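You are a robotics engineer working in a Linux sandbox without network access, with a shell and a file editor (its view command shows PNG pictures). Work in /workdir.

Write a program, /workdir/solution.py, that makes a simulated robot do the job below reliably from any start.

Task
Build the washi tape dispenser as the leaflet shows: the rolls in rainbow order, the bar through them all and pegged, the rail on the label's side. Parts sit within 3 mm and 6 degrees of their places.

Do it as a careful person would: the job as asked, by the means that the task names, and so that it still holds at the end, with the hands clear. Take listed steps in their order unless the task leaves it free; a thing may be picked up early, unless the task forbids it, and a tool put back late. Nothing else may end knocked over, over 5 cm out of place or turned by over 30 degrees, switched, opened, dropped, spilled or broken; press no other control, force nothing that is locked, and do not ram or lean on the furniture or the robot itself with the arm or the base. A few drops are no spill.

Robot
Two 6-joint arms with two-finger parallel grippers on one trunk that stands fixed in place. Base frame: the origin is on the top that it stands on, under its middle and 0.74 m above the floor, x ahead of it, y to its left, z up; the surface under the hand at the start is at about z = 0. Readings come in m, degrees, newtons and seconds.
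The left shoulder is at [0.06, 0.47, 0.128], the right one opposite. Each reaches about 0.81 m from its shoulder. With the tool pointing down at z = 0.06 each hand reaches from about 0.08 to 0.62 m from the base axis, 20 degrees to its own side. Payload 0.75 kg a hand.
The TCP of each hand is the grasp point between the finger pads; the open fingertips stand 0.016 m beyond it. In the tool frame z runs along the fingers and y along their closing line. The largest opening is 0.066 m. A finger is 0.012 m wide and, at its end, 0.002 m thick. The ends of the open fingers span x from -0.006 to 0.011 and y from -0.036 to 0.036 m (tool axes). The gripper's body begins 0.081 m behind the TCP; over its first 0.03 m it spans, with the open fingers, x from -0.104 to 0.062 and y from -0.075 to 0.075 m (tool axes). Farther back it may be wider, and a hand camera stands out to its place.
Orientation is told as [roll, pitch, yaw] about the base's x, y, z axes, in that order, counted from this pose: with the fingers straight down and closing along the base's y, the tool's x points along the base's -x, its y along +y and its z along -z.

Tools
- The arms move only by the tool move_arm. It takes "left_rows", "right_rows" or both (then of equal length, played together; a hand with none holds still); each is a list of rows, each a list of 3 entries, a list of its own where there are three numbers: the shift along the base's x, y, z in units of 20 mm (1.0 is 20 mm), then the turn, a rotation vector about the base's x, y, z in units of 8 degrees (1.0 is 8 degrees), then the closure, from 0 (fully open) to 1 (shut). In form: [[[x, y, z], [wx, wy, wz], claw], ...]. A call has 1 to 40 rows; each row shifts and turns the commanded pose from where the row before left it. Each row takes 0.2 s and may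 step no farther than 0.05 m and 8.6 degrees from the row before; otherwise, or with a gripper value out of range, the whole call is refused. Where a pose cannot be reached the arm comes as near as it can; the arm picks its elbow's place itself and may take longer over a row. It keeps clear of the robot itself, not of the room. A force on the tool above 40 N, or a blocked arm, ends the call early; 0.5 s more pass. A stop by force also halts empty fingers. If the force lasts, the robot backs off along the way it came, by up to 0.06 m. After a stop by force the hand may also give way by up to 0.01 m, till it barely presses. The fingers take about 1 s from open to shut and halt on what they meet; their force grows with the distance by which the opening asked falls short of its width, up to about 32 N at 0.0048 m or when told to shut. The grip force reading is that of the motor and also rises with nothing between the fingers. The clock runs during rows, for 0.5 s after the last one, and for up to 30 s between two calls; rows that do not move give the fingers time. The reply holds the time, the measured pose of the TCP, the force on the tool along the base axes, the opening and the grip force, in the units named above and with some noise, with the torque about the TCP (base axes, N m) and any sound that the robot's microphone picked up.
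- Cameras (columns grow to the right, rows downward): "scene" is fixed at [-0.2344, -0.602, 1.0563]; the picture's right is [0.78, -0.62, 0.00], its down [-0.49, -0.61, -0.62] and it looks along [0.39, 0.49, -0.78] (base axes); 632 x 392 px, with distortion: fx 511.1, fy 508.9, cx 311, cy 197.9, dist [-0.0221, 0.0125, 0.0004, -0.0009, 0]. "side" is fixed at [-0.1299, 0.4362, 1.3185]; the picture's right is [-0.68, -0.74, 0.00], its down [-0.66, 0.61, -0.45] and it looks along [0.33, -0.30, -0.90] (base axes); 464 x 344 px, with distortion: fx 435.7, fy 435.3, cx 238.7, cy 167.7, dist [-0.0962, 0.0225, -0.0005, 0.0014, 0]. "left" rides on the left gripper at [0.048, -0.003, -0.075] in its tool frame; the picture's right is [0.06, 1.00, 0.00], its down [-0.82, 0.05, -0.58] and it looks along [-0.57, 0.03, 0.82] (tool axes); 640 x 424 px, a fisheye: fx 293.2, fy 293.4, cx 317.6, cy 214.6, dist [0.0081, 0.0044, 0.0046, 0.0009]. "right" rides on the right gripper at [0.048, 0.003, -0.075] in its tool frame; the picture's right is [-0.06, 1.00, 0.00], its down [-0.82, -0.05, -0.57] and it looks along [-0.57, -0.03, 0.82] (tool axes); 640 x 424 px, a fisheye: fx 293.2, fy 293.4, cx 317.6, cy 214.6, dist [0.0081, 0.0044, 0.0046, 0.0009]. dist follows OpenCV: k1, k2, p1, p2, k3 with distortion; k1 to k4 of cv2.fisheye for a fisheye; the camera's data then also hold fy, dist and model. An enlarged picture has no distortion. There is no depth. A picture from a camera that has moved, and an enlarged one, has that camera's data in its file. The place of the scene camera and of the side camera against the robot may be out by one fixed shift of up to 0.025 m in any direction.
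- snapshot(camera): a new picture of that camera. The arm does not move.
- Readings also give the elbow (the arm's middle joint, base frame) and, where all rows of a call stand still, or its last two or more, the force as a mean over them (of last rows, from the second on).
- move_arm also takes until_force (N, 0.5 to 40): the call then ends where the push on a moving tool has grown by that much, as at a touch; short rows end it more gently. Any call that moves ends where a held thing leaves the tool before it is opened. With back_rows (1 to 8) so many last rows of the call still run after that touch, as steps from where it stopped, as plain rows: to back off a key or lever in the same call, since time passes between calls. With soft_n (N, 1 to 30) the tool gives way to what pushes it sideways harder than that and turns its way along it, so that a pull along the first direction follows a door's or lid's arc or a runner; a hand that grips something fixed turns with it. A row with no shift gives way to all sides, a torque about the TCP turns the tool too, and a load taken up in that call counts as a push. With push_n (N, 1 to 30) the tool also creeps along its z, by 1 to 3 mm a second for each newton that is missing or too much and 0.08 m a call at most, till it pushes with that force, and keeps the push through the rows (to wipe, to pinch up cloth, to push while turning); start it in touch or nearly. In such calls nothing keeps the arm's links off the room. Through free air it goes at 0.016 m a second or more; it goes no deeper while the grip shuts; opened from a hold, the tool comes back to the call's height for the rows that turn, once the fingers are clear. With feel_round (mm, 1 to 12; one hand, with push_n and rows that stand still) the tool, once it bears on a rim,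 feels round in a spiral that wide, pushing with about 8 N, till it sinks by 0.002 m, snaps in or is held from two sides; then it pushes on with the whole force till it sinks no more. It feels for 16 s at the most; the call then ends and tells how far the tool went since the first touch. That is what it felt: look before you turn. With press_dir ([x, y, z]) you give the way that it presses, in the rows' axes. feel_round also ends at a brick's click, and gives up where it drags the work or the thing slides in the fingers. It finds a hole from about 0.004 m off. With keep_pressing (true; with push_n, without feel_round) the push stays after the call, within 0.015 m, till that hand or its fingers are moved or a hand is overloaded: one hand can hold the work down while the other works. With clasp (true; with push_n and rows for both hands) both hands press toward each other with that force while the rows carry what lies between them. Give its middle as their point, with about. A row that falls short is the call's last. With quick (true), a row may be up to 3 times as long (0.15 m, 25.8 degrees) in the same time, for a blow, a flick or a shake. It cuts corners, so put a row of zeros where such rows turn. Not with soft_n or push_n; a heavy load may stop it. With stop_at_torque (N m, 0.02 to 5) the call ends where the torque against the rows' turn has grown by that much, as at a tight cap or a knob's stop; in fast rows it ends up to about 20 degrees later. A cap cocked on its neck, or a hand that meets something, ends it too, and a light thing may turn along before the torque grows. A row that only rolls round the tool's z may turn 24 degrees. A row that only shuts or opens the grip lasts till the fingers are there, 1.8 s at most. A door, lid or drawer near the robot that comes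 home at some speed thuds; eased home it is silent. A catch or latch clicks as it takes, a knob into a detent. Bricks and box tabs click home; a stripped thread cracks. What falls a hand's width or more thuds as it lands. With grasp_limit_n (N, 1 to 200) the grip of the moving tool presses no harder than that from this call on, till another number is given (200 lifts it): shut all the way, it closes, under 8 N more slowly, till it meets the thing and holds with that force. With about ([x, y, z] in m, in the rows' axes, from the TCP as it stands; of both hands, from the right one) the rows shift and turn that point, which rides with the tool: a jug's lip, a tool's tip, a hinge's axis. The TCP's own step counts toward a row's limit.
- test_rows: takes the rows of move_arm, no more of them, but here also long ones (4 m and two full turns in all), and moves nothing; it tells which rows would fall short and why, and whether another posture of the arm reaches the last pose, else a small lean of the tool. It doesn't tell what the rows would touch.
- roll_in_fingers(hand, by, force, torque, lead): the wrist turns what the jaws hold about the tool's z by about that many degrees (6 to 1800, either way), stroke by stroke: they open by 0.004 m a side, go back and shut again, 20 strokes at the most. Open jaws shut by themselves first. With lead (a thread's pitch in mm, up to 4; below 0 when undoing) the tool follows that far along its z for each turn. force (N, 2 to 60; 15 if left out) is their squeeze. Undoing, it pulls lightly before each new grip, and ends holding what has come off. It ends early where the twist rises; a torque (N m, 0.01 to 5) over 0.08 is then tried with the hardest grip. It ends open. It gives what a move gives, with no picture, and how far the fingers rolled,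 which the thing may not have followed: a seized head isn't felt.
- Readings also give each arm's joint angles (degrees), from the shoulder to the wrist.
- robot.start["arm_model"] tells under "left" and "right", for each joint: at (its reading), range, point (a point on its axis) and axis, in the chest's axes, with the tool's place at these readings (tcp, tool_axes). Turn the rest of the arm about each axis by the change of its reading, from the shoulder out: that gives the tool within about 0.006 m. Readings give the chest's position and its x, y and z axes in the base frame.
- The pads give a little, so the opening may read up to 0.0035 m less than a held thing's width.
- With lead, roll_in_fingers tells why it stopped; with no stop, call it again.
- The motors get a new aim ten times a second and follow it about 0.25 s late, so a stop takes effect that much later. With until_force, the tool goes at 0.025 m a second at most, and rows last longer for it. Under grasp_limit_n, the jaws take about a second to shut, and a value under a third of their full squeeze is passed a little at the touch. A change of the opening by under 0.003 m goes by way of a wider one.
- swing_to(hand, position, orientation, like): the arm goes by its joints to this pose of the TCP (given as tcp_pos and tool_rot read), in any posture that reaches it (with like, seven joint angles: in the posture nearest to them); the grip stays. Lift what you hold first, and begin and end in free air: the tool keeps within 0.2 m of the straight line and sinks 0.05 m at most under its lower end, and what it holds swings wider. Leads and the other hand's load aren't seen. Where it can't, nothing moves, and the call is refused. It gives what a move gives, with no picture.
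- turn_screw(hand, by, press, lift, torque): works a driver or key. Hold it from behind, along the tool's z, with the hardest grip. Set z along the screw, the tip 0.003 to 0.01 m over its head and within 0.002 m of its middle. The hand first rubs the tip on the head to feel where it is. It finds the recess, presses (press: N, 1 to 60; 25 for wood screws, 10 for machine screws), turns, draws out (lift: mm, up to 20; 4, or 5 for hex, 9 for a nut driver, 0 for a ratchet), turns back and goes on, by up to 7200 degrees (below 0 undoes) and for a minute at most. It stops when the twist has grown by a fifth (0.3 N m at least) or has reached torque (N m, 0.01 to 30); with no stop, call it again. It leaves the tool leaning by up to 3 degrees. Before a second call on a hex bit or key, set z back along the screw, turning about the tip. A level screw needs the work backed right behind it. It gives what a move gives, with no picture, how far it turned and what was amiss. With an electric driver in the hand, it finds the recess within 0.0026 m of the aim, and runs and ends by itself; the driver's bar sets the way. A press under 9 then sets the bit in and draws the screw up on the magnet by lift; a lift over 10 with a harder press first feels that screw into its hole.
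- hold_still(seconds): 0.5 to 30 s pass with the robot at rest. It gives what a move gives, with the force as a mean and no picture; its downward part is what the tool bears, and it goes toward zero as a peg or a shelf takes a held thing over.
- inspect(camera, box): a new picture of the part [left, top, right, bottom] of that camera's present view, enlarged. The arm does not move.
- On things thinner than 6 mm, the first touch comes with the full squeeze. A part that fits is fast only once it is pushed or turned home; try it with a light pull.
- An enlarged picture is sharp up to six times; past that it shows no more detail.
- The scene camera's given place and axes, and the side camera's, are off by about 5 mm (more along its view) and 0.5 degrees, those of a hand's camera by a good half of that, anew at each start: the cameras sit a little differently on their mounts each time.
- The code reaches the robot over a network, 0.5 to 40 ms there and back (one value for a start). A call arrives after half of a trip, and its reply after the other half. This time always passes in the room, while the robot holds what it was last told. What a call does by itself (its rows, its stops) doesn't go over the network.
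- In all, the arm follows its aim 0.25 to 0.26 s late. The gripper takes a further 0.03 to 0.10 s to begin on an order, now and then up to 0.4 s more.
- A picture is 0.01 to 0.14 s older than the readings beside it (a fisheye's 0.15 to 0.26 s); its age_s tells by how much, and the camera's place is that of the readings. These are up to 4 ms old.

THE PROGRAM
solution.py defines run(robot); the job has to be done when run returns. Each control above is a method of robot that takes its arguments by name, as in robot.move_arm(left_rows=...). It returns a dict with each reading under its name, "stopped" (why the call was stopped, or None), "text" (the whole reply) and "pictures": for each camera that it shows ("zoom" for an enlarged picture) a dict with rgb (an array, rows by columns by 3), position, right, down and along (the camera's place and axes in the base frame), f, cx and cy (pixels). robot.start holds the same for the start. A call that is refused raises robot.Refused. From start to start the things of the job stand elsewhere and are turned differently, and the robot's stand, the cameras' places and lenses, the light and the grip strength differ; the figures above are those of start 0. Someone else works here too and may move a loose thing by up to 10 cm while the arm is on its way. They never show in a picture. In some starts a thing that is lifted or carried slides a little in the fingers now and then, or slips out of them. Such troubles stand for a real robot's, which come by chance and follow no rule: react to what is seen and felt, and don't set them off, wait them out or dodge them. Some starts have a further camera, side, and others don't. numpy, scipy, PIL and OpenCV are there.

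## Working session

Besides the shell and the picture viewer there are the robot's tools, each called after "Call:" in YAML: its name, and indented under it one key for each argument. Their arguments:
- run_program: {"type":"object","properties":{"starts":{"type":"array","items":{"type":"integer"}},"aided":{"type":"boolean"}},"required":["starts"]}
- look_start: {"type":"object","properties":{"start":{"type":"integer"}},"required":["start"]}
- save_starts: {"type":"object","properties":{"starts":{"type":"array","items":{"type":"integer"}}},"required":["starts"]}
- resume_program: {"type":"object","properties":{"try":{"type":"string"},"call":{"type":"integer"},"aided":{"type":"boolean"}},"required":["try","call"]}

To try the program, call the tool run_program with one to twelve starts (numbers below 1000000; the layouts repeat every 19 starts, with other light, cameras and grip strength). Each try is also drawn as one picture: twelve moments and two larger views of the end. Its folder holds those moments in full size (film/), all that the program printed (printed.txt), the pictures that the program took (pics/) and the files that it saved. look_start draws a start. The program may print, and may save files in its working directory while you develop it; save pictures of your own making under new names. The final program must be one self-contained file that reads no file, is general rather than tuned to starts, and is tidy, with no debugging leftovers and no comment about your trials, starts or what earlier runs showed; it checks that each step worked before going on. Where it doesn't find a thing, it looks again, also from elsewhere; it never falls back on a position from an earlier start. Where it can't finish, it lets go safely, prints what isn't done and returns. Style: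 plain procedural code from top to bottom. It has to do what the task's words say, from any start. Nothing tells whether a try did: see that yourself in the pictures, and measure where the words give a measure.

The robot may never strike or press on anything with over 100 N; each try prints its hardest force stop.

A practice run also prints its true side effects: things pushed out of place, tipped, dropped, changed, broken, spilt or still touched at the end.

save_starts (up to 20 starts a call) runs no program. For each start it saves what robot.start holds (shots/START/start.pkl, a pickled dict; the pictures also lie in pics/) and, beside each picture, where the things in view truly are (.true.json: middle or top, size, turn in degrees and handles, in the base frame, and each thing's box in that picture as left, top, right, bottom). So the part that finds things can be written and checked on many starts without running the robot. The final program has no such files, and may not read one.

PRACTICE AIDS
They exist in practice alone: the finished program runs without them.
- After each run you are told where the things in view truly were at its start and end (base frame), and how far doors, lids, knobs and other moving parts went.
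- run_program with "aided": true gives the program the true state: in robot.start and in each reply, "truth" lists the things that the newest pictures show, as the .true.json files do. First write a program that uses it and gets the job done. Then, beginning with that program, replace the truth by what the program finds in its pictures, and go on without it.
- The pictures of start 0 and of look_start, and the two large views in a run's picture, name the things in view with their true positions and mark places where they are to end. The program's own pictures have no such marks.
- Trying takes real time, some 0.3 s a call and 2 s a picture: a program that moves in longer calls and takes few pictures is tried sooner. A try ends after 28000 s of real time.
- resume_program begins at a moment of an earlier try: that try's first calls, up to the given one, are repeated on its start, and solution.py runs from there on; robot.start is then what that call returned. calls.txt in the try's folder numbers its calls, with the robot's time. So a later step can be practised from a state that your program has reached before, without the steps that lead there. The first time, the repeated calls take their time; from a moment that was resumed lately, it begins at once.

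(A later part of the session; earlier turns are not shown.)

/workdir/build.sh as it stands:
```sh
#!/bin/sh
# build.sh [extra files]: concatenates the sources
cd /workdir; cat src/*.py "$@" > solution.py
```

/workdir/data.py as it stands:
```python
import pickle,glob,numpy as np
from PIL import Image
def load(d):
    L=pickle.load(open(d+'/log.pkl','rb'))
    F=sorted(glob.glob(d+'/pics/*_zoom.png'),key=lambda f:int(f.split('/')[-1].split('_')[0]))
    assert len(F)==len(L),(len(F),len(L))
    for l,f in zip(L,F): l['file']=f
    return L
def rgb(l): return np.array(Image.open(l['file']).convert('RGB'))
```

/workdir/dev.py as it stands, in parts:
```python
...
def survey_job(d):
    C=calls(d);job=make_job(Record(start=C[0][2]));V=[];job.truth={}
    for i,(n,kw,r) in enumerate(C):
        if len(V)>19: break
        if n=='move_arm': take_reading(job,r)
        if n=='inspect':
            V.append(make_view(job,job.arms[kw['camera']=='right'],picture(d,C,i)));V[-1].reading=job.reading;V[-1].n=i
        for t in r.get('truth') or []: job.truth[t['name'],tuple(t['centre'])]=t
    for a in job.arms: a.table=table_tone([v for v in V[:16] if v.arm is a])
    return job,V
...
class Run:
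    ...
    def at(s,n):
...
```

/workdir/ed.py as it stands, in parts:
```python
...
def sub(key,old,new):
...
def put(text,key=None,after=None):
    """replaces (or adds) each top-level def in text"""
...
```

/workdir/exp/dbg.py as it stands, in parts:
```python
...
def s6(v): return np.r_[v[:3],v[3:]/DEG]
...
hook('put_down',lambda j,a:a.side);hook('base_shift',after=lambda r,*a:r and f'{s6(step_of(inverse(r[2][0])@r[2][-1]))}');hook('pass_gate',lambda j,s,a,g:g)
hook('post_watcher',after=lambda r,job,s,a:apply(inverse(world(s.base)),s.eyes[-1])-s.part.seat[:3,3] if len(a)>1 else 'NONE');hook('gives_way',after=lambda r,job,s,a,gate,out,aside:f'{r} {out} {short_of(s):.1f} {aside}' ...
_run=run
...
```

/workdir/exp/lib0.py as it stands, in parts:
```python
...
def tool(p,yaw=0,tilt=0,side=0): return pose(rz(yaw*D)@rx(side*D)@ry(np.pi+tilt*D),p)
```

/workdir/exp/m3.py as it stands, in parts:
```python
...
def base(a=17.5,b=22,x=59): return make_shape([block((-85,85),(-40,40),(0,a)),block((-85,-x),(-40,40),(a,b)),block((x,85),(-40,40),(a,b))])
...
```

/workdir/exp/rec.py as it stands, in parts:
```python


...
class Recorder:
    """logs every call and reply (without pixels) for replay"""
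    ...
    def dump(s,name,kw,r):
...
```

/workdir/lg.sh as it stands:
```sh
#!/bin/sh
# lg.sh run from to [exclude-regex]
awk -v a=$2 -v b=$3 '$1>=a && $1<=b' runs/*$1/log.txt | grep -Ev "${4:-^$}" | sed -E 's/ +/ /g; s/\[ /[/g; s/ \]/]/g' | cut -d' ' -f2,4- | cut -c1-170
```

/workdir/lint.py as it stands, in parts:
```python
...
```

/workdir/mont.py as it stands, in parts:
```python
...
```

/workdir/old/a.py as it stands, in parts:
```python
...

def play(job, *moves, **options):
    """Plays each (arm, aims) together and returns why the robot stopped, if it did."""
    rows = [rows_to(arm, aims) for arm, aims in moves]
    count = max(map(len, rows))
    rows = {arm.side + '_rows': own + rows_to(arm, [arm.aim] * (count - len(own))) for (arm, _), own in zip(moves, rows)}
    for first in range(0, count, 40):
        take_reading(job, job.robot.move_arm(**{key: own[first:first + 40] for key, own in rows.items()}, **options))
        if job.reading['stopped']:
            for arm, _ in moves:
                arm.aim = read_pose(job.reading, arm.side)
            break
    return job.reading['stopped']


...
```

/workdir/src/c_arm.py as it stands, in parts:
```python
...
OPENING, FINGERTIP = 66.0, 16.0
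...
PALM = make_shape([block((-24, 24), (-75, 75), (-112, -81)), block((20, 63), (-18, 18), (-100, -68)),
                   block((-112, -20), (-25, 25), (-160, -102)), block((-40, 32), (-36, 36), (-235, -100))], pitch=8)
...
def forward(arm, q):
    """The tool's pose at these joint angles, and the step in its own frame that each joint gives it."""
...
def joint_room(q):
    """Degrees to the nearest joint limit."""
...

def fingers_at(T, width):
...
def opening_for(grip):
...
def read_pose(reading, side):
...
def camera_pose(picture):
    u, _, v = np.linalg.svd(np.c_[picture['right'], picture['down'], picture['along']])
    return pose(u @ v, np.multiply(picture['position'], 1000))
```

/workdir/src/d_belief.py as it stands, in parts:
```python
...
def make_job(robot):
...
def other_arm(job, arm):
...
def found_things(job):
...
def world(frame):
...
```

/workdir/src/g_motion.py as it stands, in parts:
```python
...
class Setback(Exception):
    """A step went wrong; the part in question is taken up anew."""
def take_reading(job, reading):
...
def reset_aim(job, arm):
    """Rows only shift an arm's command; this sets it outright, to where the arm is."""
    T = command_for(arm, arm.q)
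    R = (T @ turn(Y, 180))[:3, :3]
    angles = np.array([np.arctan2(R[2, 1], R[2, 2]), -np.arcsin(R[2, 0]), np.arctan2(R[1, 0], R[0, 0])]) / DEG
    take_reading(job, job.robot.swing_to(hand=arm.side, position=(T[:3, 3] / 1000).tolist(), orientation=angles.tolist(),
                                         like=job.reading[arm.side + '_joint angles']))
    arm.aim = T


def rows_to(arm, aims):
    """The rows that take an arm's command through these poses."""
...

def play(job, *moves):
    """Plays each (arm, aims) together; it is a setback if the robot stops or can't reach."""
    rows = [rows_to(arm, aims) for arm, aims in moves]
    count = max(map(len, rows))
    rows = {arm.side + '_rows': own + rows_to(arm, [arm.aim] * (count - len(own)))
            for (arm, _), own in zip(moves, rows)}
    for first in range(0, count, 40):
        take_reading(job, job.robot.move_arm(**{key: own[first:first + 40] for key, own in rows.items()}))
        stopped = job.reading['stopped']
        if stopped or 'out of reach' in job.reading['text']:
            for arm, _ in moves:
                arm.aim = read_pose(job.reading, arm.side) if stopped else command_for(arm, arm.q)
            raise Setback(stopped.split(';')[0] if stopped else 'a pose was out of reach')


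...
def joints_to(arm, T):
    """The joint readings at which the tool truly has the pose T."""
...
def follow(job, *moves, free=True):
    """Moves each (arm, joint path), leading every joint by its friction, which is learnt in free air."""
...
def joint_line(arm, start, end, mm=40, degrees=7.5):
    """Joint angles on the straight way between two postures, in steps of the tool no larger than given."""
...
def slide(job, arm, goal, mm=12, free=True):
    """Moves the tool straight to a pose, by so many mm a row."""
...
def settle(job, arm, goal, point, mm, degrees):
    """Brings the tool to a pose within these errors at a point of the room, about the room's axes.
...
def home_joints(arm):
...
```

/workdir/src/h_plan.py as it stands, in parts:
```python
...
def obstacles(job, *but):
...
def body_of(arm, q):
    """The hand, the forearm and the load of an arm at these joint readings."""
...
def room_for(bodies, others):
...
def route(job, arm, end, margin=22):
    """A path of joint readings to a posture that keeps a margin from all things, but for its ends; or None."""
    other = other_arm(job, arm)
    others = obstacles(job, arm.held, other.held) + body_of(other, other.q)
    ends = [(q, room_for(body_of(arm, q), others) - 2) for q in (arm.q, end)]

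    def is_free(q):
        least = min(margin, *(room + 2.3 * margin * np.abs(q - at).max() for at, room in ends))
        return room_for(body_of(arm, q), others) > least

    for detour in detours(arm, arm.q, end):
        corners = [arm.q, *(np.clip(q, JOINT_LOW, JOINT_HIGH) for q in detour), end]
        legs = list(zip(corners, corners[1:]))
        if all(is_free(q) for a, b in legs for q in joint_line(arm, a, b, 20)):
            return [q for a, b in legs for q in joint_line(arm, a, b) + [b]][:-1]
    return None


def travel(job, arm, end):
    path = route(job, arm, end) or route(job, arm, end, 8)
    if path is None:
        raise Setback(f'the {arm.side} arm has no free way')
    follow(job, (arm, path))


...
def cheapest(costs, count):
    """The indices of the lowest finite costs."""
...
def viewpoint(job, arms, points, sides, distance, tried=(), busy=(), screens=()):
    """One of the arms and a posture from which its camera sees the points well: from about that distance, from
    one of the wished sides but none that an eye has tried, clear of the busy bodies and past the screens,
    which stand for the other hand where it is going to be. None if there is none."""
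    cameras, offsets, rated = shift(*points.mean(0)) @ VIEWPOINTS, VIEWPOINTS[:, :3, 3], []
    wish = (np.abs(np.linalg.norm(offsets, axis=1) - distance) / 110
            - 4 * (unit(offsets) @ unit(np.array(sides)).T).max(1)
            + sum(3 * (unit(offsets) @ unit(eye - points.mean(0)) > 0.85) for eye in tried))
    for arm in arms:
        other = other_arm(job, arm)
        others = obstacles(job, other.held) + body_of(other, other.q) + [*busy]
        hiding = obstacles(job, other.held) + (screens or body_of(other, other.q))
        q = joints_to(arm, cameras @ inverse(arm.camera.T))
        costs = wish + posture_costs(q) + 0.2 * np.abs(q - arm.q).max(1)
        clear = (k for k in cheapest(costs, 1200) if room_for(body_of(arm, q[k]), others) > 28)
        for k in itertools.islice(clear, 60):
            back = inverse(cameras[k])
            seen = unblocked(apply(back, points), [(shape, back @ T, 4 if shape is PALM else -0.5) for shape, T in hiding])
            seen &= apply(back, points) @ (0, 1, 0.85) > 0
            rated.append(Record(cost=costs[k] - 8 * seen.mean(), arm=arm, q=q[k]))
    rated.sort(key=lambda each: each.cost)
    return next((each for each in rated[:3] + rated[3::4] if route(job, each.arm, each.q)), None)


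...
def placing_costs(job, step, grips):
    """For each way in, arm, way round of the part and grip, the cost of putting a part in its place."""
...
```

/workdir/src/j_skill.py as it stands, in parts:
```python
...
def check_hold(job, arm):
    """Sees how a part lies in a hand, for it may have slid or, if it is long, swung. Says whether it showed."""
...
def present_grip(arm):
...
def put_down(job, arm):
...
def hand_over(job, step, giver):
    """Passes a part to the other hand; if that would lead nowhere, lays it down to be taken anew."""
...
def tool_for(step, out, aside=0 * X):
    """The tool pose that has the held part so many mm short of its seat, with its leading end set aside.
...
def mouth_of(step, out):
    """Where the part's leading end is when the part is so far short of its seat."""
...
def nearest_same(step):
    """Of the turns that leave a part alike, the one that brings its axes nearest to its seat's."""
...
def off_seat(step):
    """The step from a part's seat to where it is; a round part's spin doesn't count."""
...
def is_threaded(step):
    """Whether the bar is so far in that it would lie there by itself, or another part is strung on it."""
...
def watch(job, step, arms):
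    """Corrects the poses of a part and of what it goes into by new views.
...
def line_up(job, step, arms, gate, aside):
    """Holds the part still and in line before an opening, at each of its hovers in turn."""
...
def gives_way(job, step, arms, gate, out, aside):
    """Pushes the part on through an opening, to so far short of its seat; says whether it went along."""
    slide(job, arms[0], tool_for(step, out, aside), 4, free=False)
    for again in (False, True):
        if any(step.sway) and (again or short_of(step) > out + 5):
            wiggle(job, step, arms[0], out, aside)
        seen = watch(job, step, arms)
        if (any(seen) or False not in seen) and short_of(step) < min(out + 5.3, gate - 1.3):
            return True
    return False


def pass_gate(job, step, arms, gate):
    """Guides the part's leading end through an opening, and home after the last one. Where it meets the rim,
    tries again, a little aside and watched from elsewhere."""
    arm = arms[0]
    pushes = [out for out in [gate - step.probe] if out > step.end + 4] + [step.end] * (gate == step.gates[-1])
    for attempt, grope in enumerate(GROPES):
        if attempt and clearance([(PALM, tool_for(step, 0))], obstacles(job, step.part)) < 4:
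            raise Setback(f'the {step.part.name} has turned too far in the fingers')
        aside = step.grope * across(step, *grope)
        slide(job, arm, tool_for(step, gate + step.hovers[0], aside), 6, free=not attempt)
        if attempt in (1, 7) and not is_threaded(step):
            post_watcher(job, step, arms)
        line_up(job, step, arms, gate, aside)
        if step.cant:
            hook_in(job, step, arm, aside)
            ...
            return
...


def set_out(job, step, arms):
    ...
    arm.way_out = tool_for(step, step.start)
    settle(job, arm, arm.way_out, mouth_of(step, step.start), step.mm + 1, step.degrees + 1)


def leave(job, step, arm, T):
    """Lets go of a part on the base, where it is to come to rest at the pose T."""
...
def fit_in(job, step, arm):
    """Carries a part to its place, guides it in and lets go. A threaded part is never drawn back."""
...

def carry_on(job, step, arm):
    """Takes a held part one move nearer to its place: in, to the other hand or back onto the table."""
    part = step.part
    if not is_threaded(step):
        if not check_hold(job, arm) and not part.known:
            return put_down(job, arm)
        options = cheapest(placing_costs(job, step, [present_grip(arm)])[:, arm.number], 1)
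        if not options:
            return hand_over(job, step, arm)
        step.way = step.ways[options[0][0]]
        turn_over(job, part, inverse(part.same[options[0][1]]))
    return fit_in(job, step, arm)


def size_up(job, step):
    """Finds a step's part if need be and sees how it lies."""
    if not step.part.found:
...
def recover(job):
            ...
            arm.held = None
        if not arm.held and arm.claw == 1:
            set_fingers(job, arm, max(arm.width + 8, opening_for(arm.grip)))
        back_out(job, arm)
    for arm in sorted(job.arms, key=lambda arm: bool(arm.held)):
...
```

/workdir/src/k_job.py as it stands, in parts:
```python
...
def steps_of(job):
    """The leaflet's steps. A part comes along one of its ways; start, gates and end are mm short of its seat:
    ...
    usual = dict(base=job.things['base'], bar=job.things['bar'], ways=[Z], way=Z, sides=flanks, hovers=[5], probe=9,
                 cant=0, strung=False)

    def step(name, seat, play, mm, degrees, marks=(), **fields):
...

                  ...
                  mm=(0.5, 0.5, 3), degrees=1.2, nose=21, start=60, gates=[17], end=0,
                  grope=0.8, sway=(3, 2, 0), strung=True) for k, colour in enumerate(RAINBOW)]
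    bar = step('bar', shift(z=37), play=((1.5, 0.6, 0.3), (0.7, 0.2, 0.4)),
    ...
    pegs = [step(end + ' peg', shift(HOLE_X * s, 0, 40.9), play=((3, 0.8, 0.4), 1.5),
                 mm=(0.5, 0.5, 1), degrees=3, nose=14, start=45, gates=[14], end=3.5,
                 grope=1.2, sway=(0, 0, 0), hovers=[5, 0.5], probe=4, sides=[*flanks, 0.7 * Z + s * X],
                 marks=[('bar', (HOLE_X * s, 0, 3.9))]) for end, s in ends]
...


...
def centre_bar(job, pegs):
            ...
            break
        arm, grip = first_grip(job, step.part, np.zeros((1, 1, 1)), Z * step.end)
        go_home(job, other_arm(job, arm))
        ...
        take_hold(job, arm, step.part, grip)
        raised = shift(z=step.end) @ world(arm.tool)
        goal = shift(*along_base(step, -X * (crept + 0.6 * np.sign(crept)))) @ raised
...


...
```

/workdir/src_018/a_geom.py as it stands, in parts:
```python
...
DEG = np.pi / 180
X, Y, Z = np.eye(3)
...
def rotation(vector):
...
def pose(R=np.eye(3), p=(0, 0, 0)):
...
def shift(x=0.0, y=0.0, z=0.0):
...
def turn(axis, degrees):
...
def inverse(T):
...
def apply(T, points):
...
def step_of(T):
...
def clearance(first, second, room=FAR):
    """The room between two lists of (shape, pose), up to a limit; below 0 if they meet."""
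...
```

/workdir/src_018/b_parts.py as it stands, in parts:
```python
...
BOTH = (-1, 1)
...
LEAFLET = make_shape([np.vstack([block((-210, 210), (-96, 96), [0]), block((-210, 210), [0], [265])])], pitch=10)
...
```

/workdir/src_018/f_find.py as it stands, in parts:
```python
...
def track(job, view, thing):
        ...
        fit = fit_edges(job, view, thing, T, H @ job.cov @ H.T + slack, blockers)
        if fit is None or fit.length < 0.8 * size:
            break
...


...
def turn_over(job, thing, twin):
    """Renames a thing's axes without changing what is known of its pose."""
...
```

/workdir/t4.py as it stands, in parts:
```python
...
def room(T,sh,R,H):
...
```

```bash
cd /workdir && cat > mkres.py <<'E'
# mkres.py run call : exp/res.py with the belief at that call, for resume_program
from dev import *
import base64,zlib
R=Run(sys.argv[1]);n=int(sys.argv[2]);st=R.S[max(k for k in R.S if k<=n)]
aims={s:read_pose(R.C[0][2],s) for s in('left','right')};claws={s:0. for s in aims}
for name,kw,r in R.C[1:n+1]:
    if name=='swing_to': aims[kw['hand']]=read_pose({'a_tcp_pos':kw['position'],'a_tool_rot':kw['orientation']},'a')
    if name=='move_arm':
        for s in aims:
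            for m,w,c in kw.get(s+'_rows',[]): aims[s]=pose(rotation(np.array(w)*8*DEG)@aims[s][:3,:3],aims[s][:3,3]+20*np.array(m));claws[s]=c
            if r['stopped'] and s+'_rows' in kw: aims[s]=read_pose(r,s)
b=base64.b85encode(zlib.compress(pickle.dumps((R.C[0][2],st,aims,claws))))
open('exp/res.py','w').write(f'''

import base64,zlib
def resumed(robot):
    start,st,aims,claws=pickle.loads(zlib.decompress(base64.b85decode({b!r})))
    robot=Recorder(robot);now=robot.start;robot.start=start;robot.f.seek(0);robot.f.truncate();robot.dump('start',{{}},start);job=make_job(robot);steps=steps_of(job)
    job.cov=np.float64(st[0]);job.cov+=1e-6*np.diag(np.diag(job.cov))
    for f,d in zip(job.frames,st[1]): vars(f).update({{k:(None if v is None else job.frames[v]) if k in('parent','held') else v for k,v in d.items()}})
    if st[2] is not None: job.fixtures['leaflet']=(LEAFLET,st[2])
    for a in job.arms: a.aim=aims[a.side];a.claw=claws[a.side]
    take_reading(job,robot.hold_still(seconds=0.5))
    return job,steps
def truth(job,*names):
    T=job.robot.snapshot(camera='scene')['truth'];base=next((t for t in T if 'base' in t['name']),getattr(job,'tb',None));job.tb=base
    return [(t['name'].split()[-1],apply(turn(Z,-base['yaw']),1000*np.subtract(t['centre'],[*base['centre'][:2],0])).round(1).tolist(),t['tilt']) for t in T if t['name'].split()[-1] in names]
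''')
E
./py mkres.py 022_start40 566
cat > exp/limit.py <<'E'


def run(robot):
  try:
    job,steps=resumed(robot);step=steps[9];arm=next(a for a in job.arms if a.held);arms=[arm,other_arm(job,arm)]
    watch(job,step,arms)
    for limit,a,outs in LIMITS:
        a=np.array(a);slide(job,arm,tool_for(step,19,a));T0=step.part.T
        take_reading(job,job.robot.move_arm(grasp_limit_n=limit,**{arm.side+'_rows':rows_to(arm,[arm.aim]*2)}))
        print('limit',limit,arm.width,job.reading[arm.side+'_finger_force'])
        line_up(job,step,arms,14,a)
        print(' lined',s6(off_seat(step)),'slid',s6(step_of(inverse(T0)@step.part.T)))
        for out in outs+[19]:
            slide(job,arm,tool_for(step,out,a),4,free=False);seen=watch(job,step,arms)
            print(' ',out,s6(off_seat(step))[:3],'slid',s6(step_of(inverse(T0)@step.part.T)),seen,arm.width,[(n,p[0],p[2]) for n,p,t in truth(job,'cheek','bar')])
  except Exception: print(traceback.format_exc()[-900:])
LIMITS=[(1,(-3.8,0,0),[10]),(1,(0,3.5,0),[10]),(1,(-3.8,0,0),[10,8,6])]
E
./build.sh exp/rec.py exp/dbg.py exp/res.py exp/limit.py; grep -n "^ *56[5-7]\b" runs/022_start40/calls.txt | cut -c1-150
```

```text
565:565 764.3 s move_arm
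566:566 765.2 s move_arm
567:567 766.1 s move_arm
```

Call:
resume_program:
  try: "022_start40"
  call: 566
  aided: true

```text
start 40: the program ran to its end; ended at 830 s after 107 calls; force stops 0; side effects: wd peg0 is still touched; picture: runs/023_start40/film.png
truly, at the start (base frame, m): dispenser base middle [0.139, 0.013, 0.015], turned 105.0 degrees; dotted tape roll middle [0.227, 0.277, 0.029], turned 168.0 degrees; dotted tape roll middle [0.259, 0.424, 0.029], turned 168.0 degrees; dotted tape roll middle [0.205, 0.179, 0.029], turned 168.0 degrees; dotted tape roll middle [0.237, 0.326, 0.029], turned 168.0 degrees; dotted tape roll middle [0.216, 0.228, 0.029], turned 168.0 degrees; dotted tape roll middle [0.248, 0.375, 0.029], turned 168.0 degrees; end cheek middle [0.358, 0.368, 0.035], turned -81.0 degrees; lock peg middle [0.467, 0.084, 0.006], turned -78.0 degrees; end cheek middle [0.366, 0.314, 0.035], turned -81.0 degrees; lock peg middle [0.483, 0.111, 0.006], turned -16.0 degrees; spindle bar middle [0.339, -0.162, 0.018], turned -84.0 degrees; notched rail middle [0.391, -0.157, 0.016], turned -84.0 degrees; parts holder middle [0.37, 0.294, 0.011], turned -81.0 degrees; roll holder middle [0.231, 0.302, 0.007], turned -102.0 degrees; bar rest middle [0.365, -0.159, 0.007], turned -84.0 degrees
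truly, at the end (base frame, m): dispenser base middle [0.141, 0.006, 0.015], turned 105.0 degrees; dotted tape roll middle [0.152, -0.04, 0.033], turned 15.0 degrees; dotted tape roll middle [0.149, -0.021, 0.033], turned -165.0 degrees; dotted tape roll middle [0.142, -0.003, 0.033], turned 15.0 degrees; dotted tape roll middle [0.139, 0.016, 0.033], turned -165.0 degrees; dotted tape roll middle [0.134, 0.035, 0.033], turned -165.0 degrees; dotted tape roll middle [0.129, 0.053, 0.033], turned -165.0 degrees; end cheek middle [0.158, -0.058, 0.037], turned 105.0 degrees; lock peg middle [0.162, -0.074, 0.059], turned 125.0 degrees; end cheek middle [0.125, 0.069, 0.037], turned 105.0 degrees; spindle bar middle [0.141, 0.005, 0.038], turned -76.0 degrees; notched rail middle [0.391, -0.157, 0.016], turned -84.0 degrees; bar rest middle [0.365, -0.159, 0.007], turned -84.0 degrees; roll holder middle [0.232, 0.302, 0.007], turned -103.0 degrees; parts holder middle [0.37, 0.294, 0.011], turned -81.0 degrees; leaflet middle [0.633, 0.07, 0.133], turned -98.0 degrees
limit 1 12.6 3.0
 lined [-3.1 -0.1 14.7  0.6  0.2 -0. ] slid [ 0.1 -0.2 -0.1 -1.   0.1 -0.4]
  10 [-3.1  0.6 12.5] slid [ 0.1 -0.   1.2 -0.9  1.9 -0.5] [True, True] 12.6 [('cheek', -66.2, 37.0), ('cheek', 65.0, 41.0), ('bar', -0.3, 40.0)]
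  19 [-5.1  1.8 18.2] slid [-0.   0.1  1.8 -0.5  2.  -0.9] [True, True] 12.6 [('cheek', -66.2, 37.0), ('cheek', 66.2, 37.0), ('bar', 0.7, 38.0)]
limit 1 12.6 1.9
 lined [ 0.6  3.6 14.2  0.8  1.2 -0. ] slid [-0.1  0.   0.2  0.5  0.1 -2.2]
  10 [ 1.1  3.4 12.9] slid [-0.1  0.   0.8  0.5  1.9 -2.5] [True, True] 12.6 [('cheek', -66.2, 37.0), ('cheek', 66.2, 37.0), ('bar', 1.0, 38.0)]
  19 [-0.3  3.5 19.4] slid [-0.2  0.   1.5  0.7  0.6 -3.1] [True, True] 12.6 [('cheek', -66.2, 37.0), ('cheek', 66.2, 37.0), ('bar', 1.0, 38.0)]
limit 1 12.6 2.6
 lined [-3.8 -0.3 14.3  0.1  0.1 -0. ] slid [-0.1  0.   0.1  0.1  0.1 -1.8]
  10 [-2.2 -0.8 13.1] slid [-0.2 -0.   0.2 -0.1  1.8 -2.8] [True, True] 12.6 [('cheek', -66.2, 37.0), ('cheek', 66.5, 37.0), ('bar', 1.0, 38.0)]
  8 [-1.6 -0.9 12.3] slid [ 0.3  0.   1.6 -0.2  2.3 -3.3] [True, True] 12.6 [('cheek', -66.2, 37.0), ('cheek', 65.3, 41.0), ('bar', 0.0, 40.0)]
  6 [-1.7 -0.3 12.3] slid [ 0.6 -0.1  7.  -0.2  9.  -4.4] [True, True] 12.6 [('cheek', -66.2, 37.0), ('cheek', 64.0, 41.0), ('bar', -1.0, 40.0)]
  19 [-2.4 -0.4 17.7] slid [ 0.5 -0.   7.3  0.1  9.4 -5.3] [True, True] 12.6 [('cheek', -66.2, 37.0), ('cheek', 65.0, 37.0), ('bar', -1.0, 38.0)]
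```

```bash
cd /workdir && ./lg.sh 022_start40 775 800 'xxxx' | cut -c1-150 | head -20; cat > t_nw.py <<'E'
from dev import *
R=Run('022_start40');job,v=R.at(max(R.S));print(len(R.C))
for i in range(774,len(R.C)):
    n,kw,r=R.C[i]
    if n!='inspect': print(i,n,{k:len(v) for k,v in kw.items() if 'rows' in k},r['right_joint angles'],r['right_tcp_pos'],r['left_tcp_pos'],r['stopped'])
take_reading(job,R.C[-1][2]);a=job.arms[1];a.held=None;o=job.arms[0]
print(a.q/DEG,room_for(body_of(a,a.q),obstacles(job)),room_for(body_of(a,a.q),body_of(o,o.q)),room_for(body_of(a,home_joints(a)),body_of(o,o.q)),o.q/DEG)
print([ (t.name,round(clearance(body_of(a,a.q),[(t.shape,world(t))]),1)) for t in found_things(job)])
print([round(room_for(body_of(a,q),obstacles(job)),1) for q in joint_line(a,a.q,a.q+np.array([0,-12,-4,0,0,0])*DEG,20)])
E
./py t_nw.py
```

```text
775 post_watcher -> [14.7 -185.1 167.6] 
775 pass_gate 17
776 SETBACK a pose was out of reach
778 slide -> [2.2 -2.6 -9.3 -1.5 -0.7 0.1] 
792
774 move_arm {'right_rows': 2} [78.9, 27.2, 0.0, 86.1, 10.7, 50.6, -33.2] [0.1321, 0.0482, 0.0595] [0.2596, 0.4722, 0.2331] None
775 move_arm {'left_rows': 12} [78.9, 27.3, 0.0, 86.1, 10.9, 50.6, -33.2] [0.1319, 0.0483, 0.0594] [0.2534, 0.0932, 0.1222] None
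776 move_arm {'right_rows': 40} [90.8, 23.5, 0.0, 99.2, -43.7, 35.2, 7.9] [0.132, 0.0503, 0.0587] [0.2536, 0.0931, 0.1222] None
777 move_arm {'right_rows': 2} [90.8, 23.5, 0.0, 99.2, -43.6, 35.3, 7.9] [0.1321, 0.05, 0.0586] [0.2538, 0.093, 0.1223] None
778 move_arm {'right_rows': 7} [94.7, 14.1, 0.0, 103.8, -40.2, 42.4, 5.2] [0.1071, 0.014, 0.1045] [0.2539, 0.0929, 0.1223] None
779 move_arm {'left_rows': 12} [94.8, 14.0, 0.0, 103.9, -40.2, 42.4, 5.2] [0.1067, 0.0133, 0.1047] [0.2612, 0.4693, 0.2316] None
780 swing_to {} [94.8, 14.0, 0.0, 103.9, -40.2, 42.4, 5.2] [0.1067, 0.0132, 0.1047] [0.2613, 0.4694, 0.2315] None
781 swing_to {} [94.8, 13.9, 0.0, 103.9, -40.2, 42.5, 5.2] [0.1067, 0.0131, 0.1048] [0.2613, 0.4694, 0.2315] None
782 swing_to {} [94.8, 13.9, 0.0, 103.9, -40.2, 42.5, 5.2] [0.1067, 0.013, 0.1049] [0.2613, 0.4694, 0.2314] None
783 swing_to {} [94.8, 13.9, 0.0, 104.0, -40.2, 42.5, 5.2] [0.1067, 0.0128, 0.105] [0.2613, 0.4694, 0.2314] None
784 swing_to {} [94.8, 13.8, 0.0, 104.0, -40.2, 42.5, 5.2] [0.1065, 0.0127, 0.1051] [0.2613, 0.4694, 0.2314] None
785 swing_to {} [94.8, 13.8, 0.0, 104.0, -40.2, 42.5, 5.2] [0.1065, 0.0126, 0.1052] [0.2613, 0.4694, 0.2314] None
786 swing_to {} [94.8, 13.8, 0.0, 104.0, -40.2, 42.5, 5.2] [0.1065, 0.0125, 0.1053] [0.2613, 0.4695, 0.2314] None
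787 swing_to {} [94.8, 13.8, 0.0, 104.0, -40.2, 42.5, 5.2] [0.1065, 0.0125, 0.1054] [0.2613, 0.4695, 0.2314] None
788 swing_to {} [94.8, 13.8, 0.0, 104.1, -40.2, 42.5, 5.2] [0.1064, 0.0124, 0.1055] [0.2613, 0.4695, 0.2314] None
789 swing_to {} [94.8, 13.7, 0.0, 104.1, -40.2, 42.5, 5.2] [0.1064, 0.0123, 0.1056] [0.2613, 0.4695, 0.2314] None
790 swing_to {} [94.8, 13.7, 0.0, 104.1, -40.2, 42.5, 5.2] [0.1065, 0.0122, 0.1056] [0.2613, 0.4695, 0.2314] None
791 swing_to {} [94.8, 13.7, 0.0, 104.1, -40.2, 42.5, 5.2] [0.1065, 0.0122, 0.1057] [0.2613, 0.4695, 0.2313] None
[ 94.81  24.91  92.94 -40.25  42.42   5.3 ] -6.380205776207109 30.0 30.0 [ -0.27 -18.77 106.24   0.1   92.43  -0.27]
[('base', 30.0), ('red roll', 30.0), ('orange roll', 30.0), ('yellow roll', 30.0), ('green roll', 30.0), ('blue roll', 30.0), ('violet roll', 30.0), ('roll holder', 30.0), ('bar', 30.0), ('first cheek', 30.0), ('second cheek', 30.0), ('parts holder', 30.0), ('bar rest', 30.0), ('rail', 30.0), ('first peg', 30.0), ('second peg', 30.0)]
[np.float64(-7.4), np.float64(-8.0), np.float64(-8.5), np.float64(-8.6), np.float64(-8.5), np.float64(-8.1), np.float64(-7.5)]
```

```bash
cd /workdir && cp -r src src_022 && cat > p.py <<'E'
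from ed import *
sub('g_','def play(job, *moves):','def play(job, *moves, **options):')
sub('g_',"""        take_reading(job, job.robot.move_arm(**{key: own[first:first + 40] for key, own in rows.items()}))
""","""        batch = {key: own[first:first + 40] for key, own in rows.items()}
        take_reading(job, job.robot.move_arm(**batch, **options))
""")
put('''
def set_fingers(job, arm, width, newtons=200):
    arm.claw = float(np.clip(1 - width / OPENING, 0, 1))
    play(job, (arm, [arm.aim] * 2), grasp_limit_n=newtons)
''')
put('''
def surroundings(job, arm):
    """All that an arm with its load has to keep clear of."""
    other = other_arm(job, arm)
    return obstacles(job, arm.held, other.held) + body_of(other, other.q)
''',after='room_for')
sub('h_','''    other = other_arm(job, arm)
    others = obstacles(job, arm.held, other.held) + body_of(other, other.q)
    ends =''','''    others = surroundings(job, arm)
    ends =''')
sub('h_','''        others = obstacles(job, other.held) + body_of(other, other.q) + [*busy]
''','''        others = surroundings(job, arm) + [*busy]
''')
put('''
def edge_away(job, arm):
    """Shifts a hand that is hemmed in to where it has more room."""
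    others, path = surroundings(job, arm), [arm.q]
    for _ in range(6):
        T = forward(arm, path[-1] + arm.offset)[0] @ arm.tool.T
        near = joints_to(arm, np.array([shift(*10 * way) @ T for way in (0 * Z, Z, X, -X, Y, -Y)]))
        path.append(max(near, key=lambda q: min(room_for(body_of(arm, q), others), 3 * joint_room(q))))
    follow(job, (arm, path))
''',after='route')
sub('h_','''    if path is None:
        raise Setback(f'the {arm.side} arm has no free way')''','''    if path is None:
        edge_away(job, arm)
        raise Setback(f'the {arm.side} arm has no free way')''')
sub('f_','''        if fit is None or fit.length < 0.8 * size:''','''        if fit is None or fit.length < max(0.8 * size, 1.3 * np.median(thing.shape.high - thing.shape.low) - 4):''')
sub('j_',"min(out + 5.3, gate - 1.3)","min(out + 5.3, gate - 2.6)")
sub('j_',"if out > step.end + 4]","if out > step.end]")
sub('j_',"""    settle(job, arm, arm.way_out, mouth_of(step, step.start), step.mm + 1, step.degrees + 1)
""","""    settle(job, arm, arm.way_out, mouth_of(step, step.start), step.mm + 1, step.degrees + 1)
    if step.squeeze:
        set_fingers(job, arm, 0, step.squeeze)
""")
sub('j_',"""        if not arm.held and arm.claw == 1:
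            set_fingers(job, arm, max(arm.width + 8, opening_for(arm.grip)))
""","""        if arm.claw == 1:
            set_fingers(job, arm, 0 if arm.held else max(arm.width + 8, opening_for(arm.grip)))
""")
sub('j_',"""        if attempt and clearance([(PALM, tool_for(step, 0))], obstacles(job, step.part)) < 4:
            raise Setback(f'the {step.part.name} has turned too far in the fingers')
""","""        if attempt and not has_room(job, step, arm):
            raise Setback(f'the {step.part.name} has shifted too far in the fingers')
""")
put('''
def has_room(job, step, arm):
    """Whether the hand, as it holds the part now, has room to take it all the way."""
    T, others = tool_for(step, max(step.end, 0)), obstacles(job, step.part)
    return clearance([(PALM, T)], others) > 4 and clearance(fingers_at(T, arm.width), others) > -1.5
''',after='gives_way')
put('''
def carry_on(job, step, arm):
    """Takes a held part one move nearer to its place: in, to the other hand or back onto the table."""
    part = step.part
    if is_threaded(step):
        turn_over(job, part, nearest_same(step))
        return fit_in(job, step, arm)
    if not check_hold(job, arm) and not part.known:
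        return put_down(job, arm)
    options = cheapest(placing_costs(job, step, [present_grip(arm)])[:, arm.number], 1)
    if not options:
        return hand_over(job, step, arm)
    step.way = step.ways[options[0][0]]
    turn_over(job, part, inverse(part.same[options[0][1]]))
    return fit_in(job, step, arm)
''')
sub('k_',"cant=0, strung=False)","cant=0, squeeze=None, strung=False)")
sub('k_',"gates=[14], end=3.5,","gates=[14], end=6, squeeze=1,")
sub('k_',"probe=4,","probe=5,")
sub('k_',"""    In its seat it has play (mm and degrees, about its own axes).\"\"\"""","""    It may be held with a squeeze (N) so light that it gives way in the fingers rather than lever the bar up.
    In its seat it has play (mm and degrees, about its own axes).\"\"\"""")
sub('k_',"Z * step.end)","Z * 3.5)")
sub('k_',"shift(z=step.end)","shift(z=3.5)")
sub('k_',"grope=0.8, sway=(3, 2, 0), strung=True)","grope=0.8, sway=(3, 2, 0), strung=True, sides=[side + s * X for side in flanks for s in BOTH])\n            ")
E
python3 p.py && grep -n "RAINBOW" -B4 src/k_job.py && ./build.sh exp/rec.py exp/dbg.py && ./py lint.py | head -20
```

```text
23-                   grope=0.6, sway=(3, 3, 1.2), cant=6, strung=True) for end, s in ends]
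24-    rolls = [step(colour + ' roll', shift(POCKET_PITCH * (k - 2.5), 0, 33) @ turn(Y, 90), play=((0.35, 1.3, 0.6), 1.5),
25-                  mm=(0.5, 0.5, 3), degrees=1.2, nose=21, start=60, gates=[17], end=0,
26-                  grope=0.8, sway=(3, 2, 0), strung=True, sides=[side + s * X for side in flanks for s in BOTH])
27:             for k, colour in enumerate(RAINBOW)]
unused {'FINGERTIP', '_restore', 'wrap', '_lose'} long 
```

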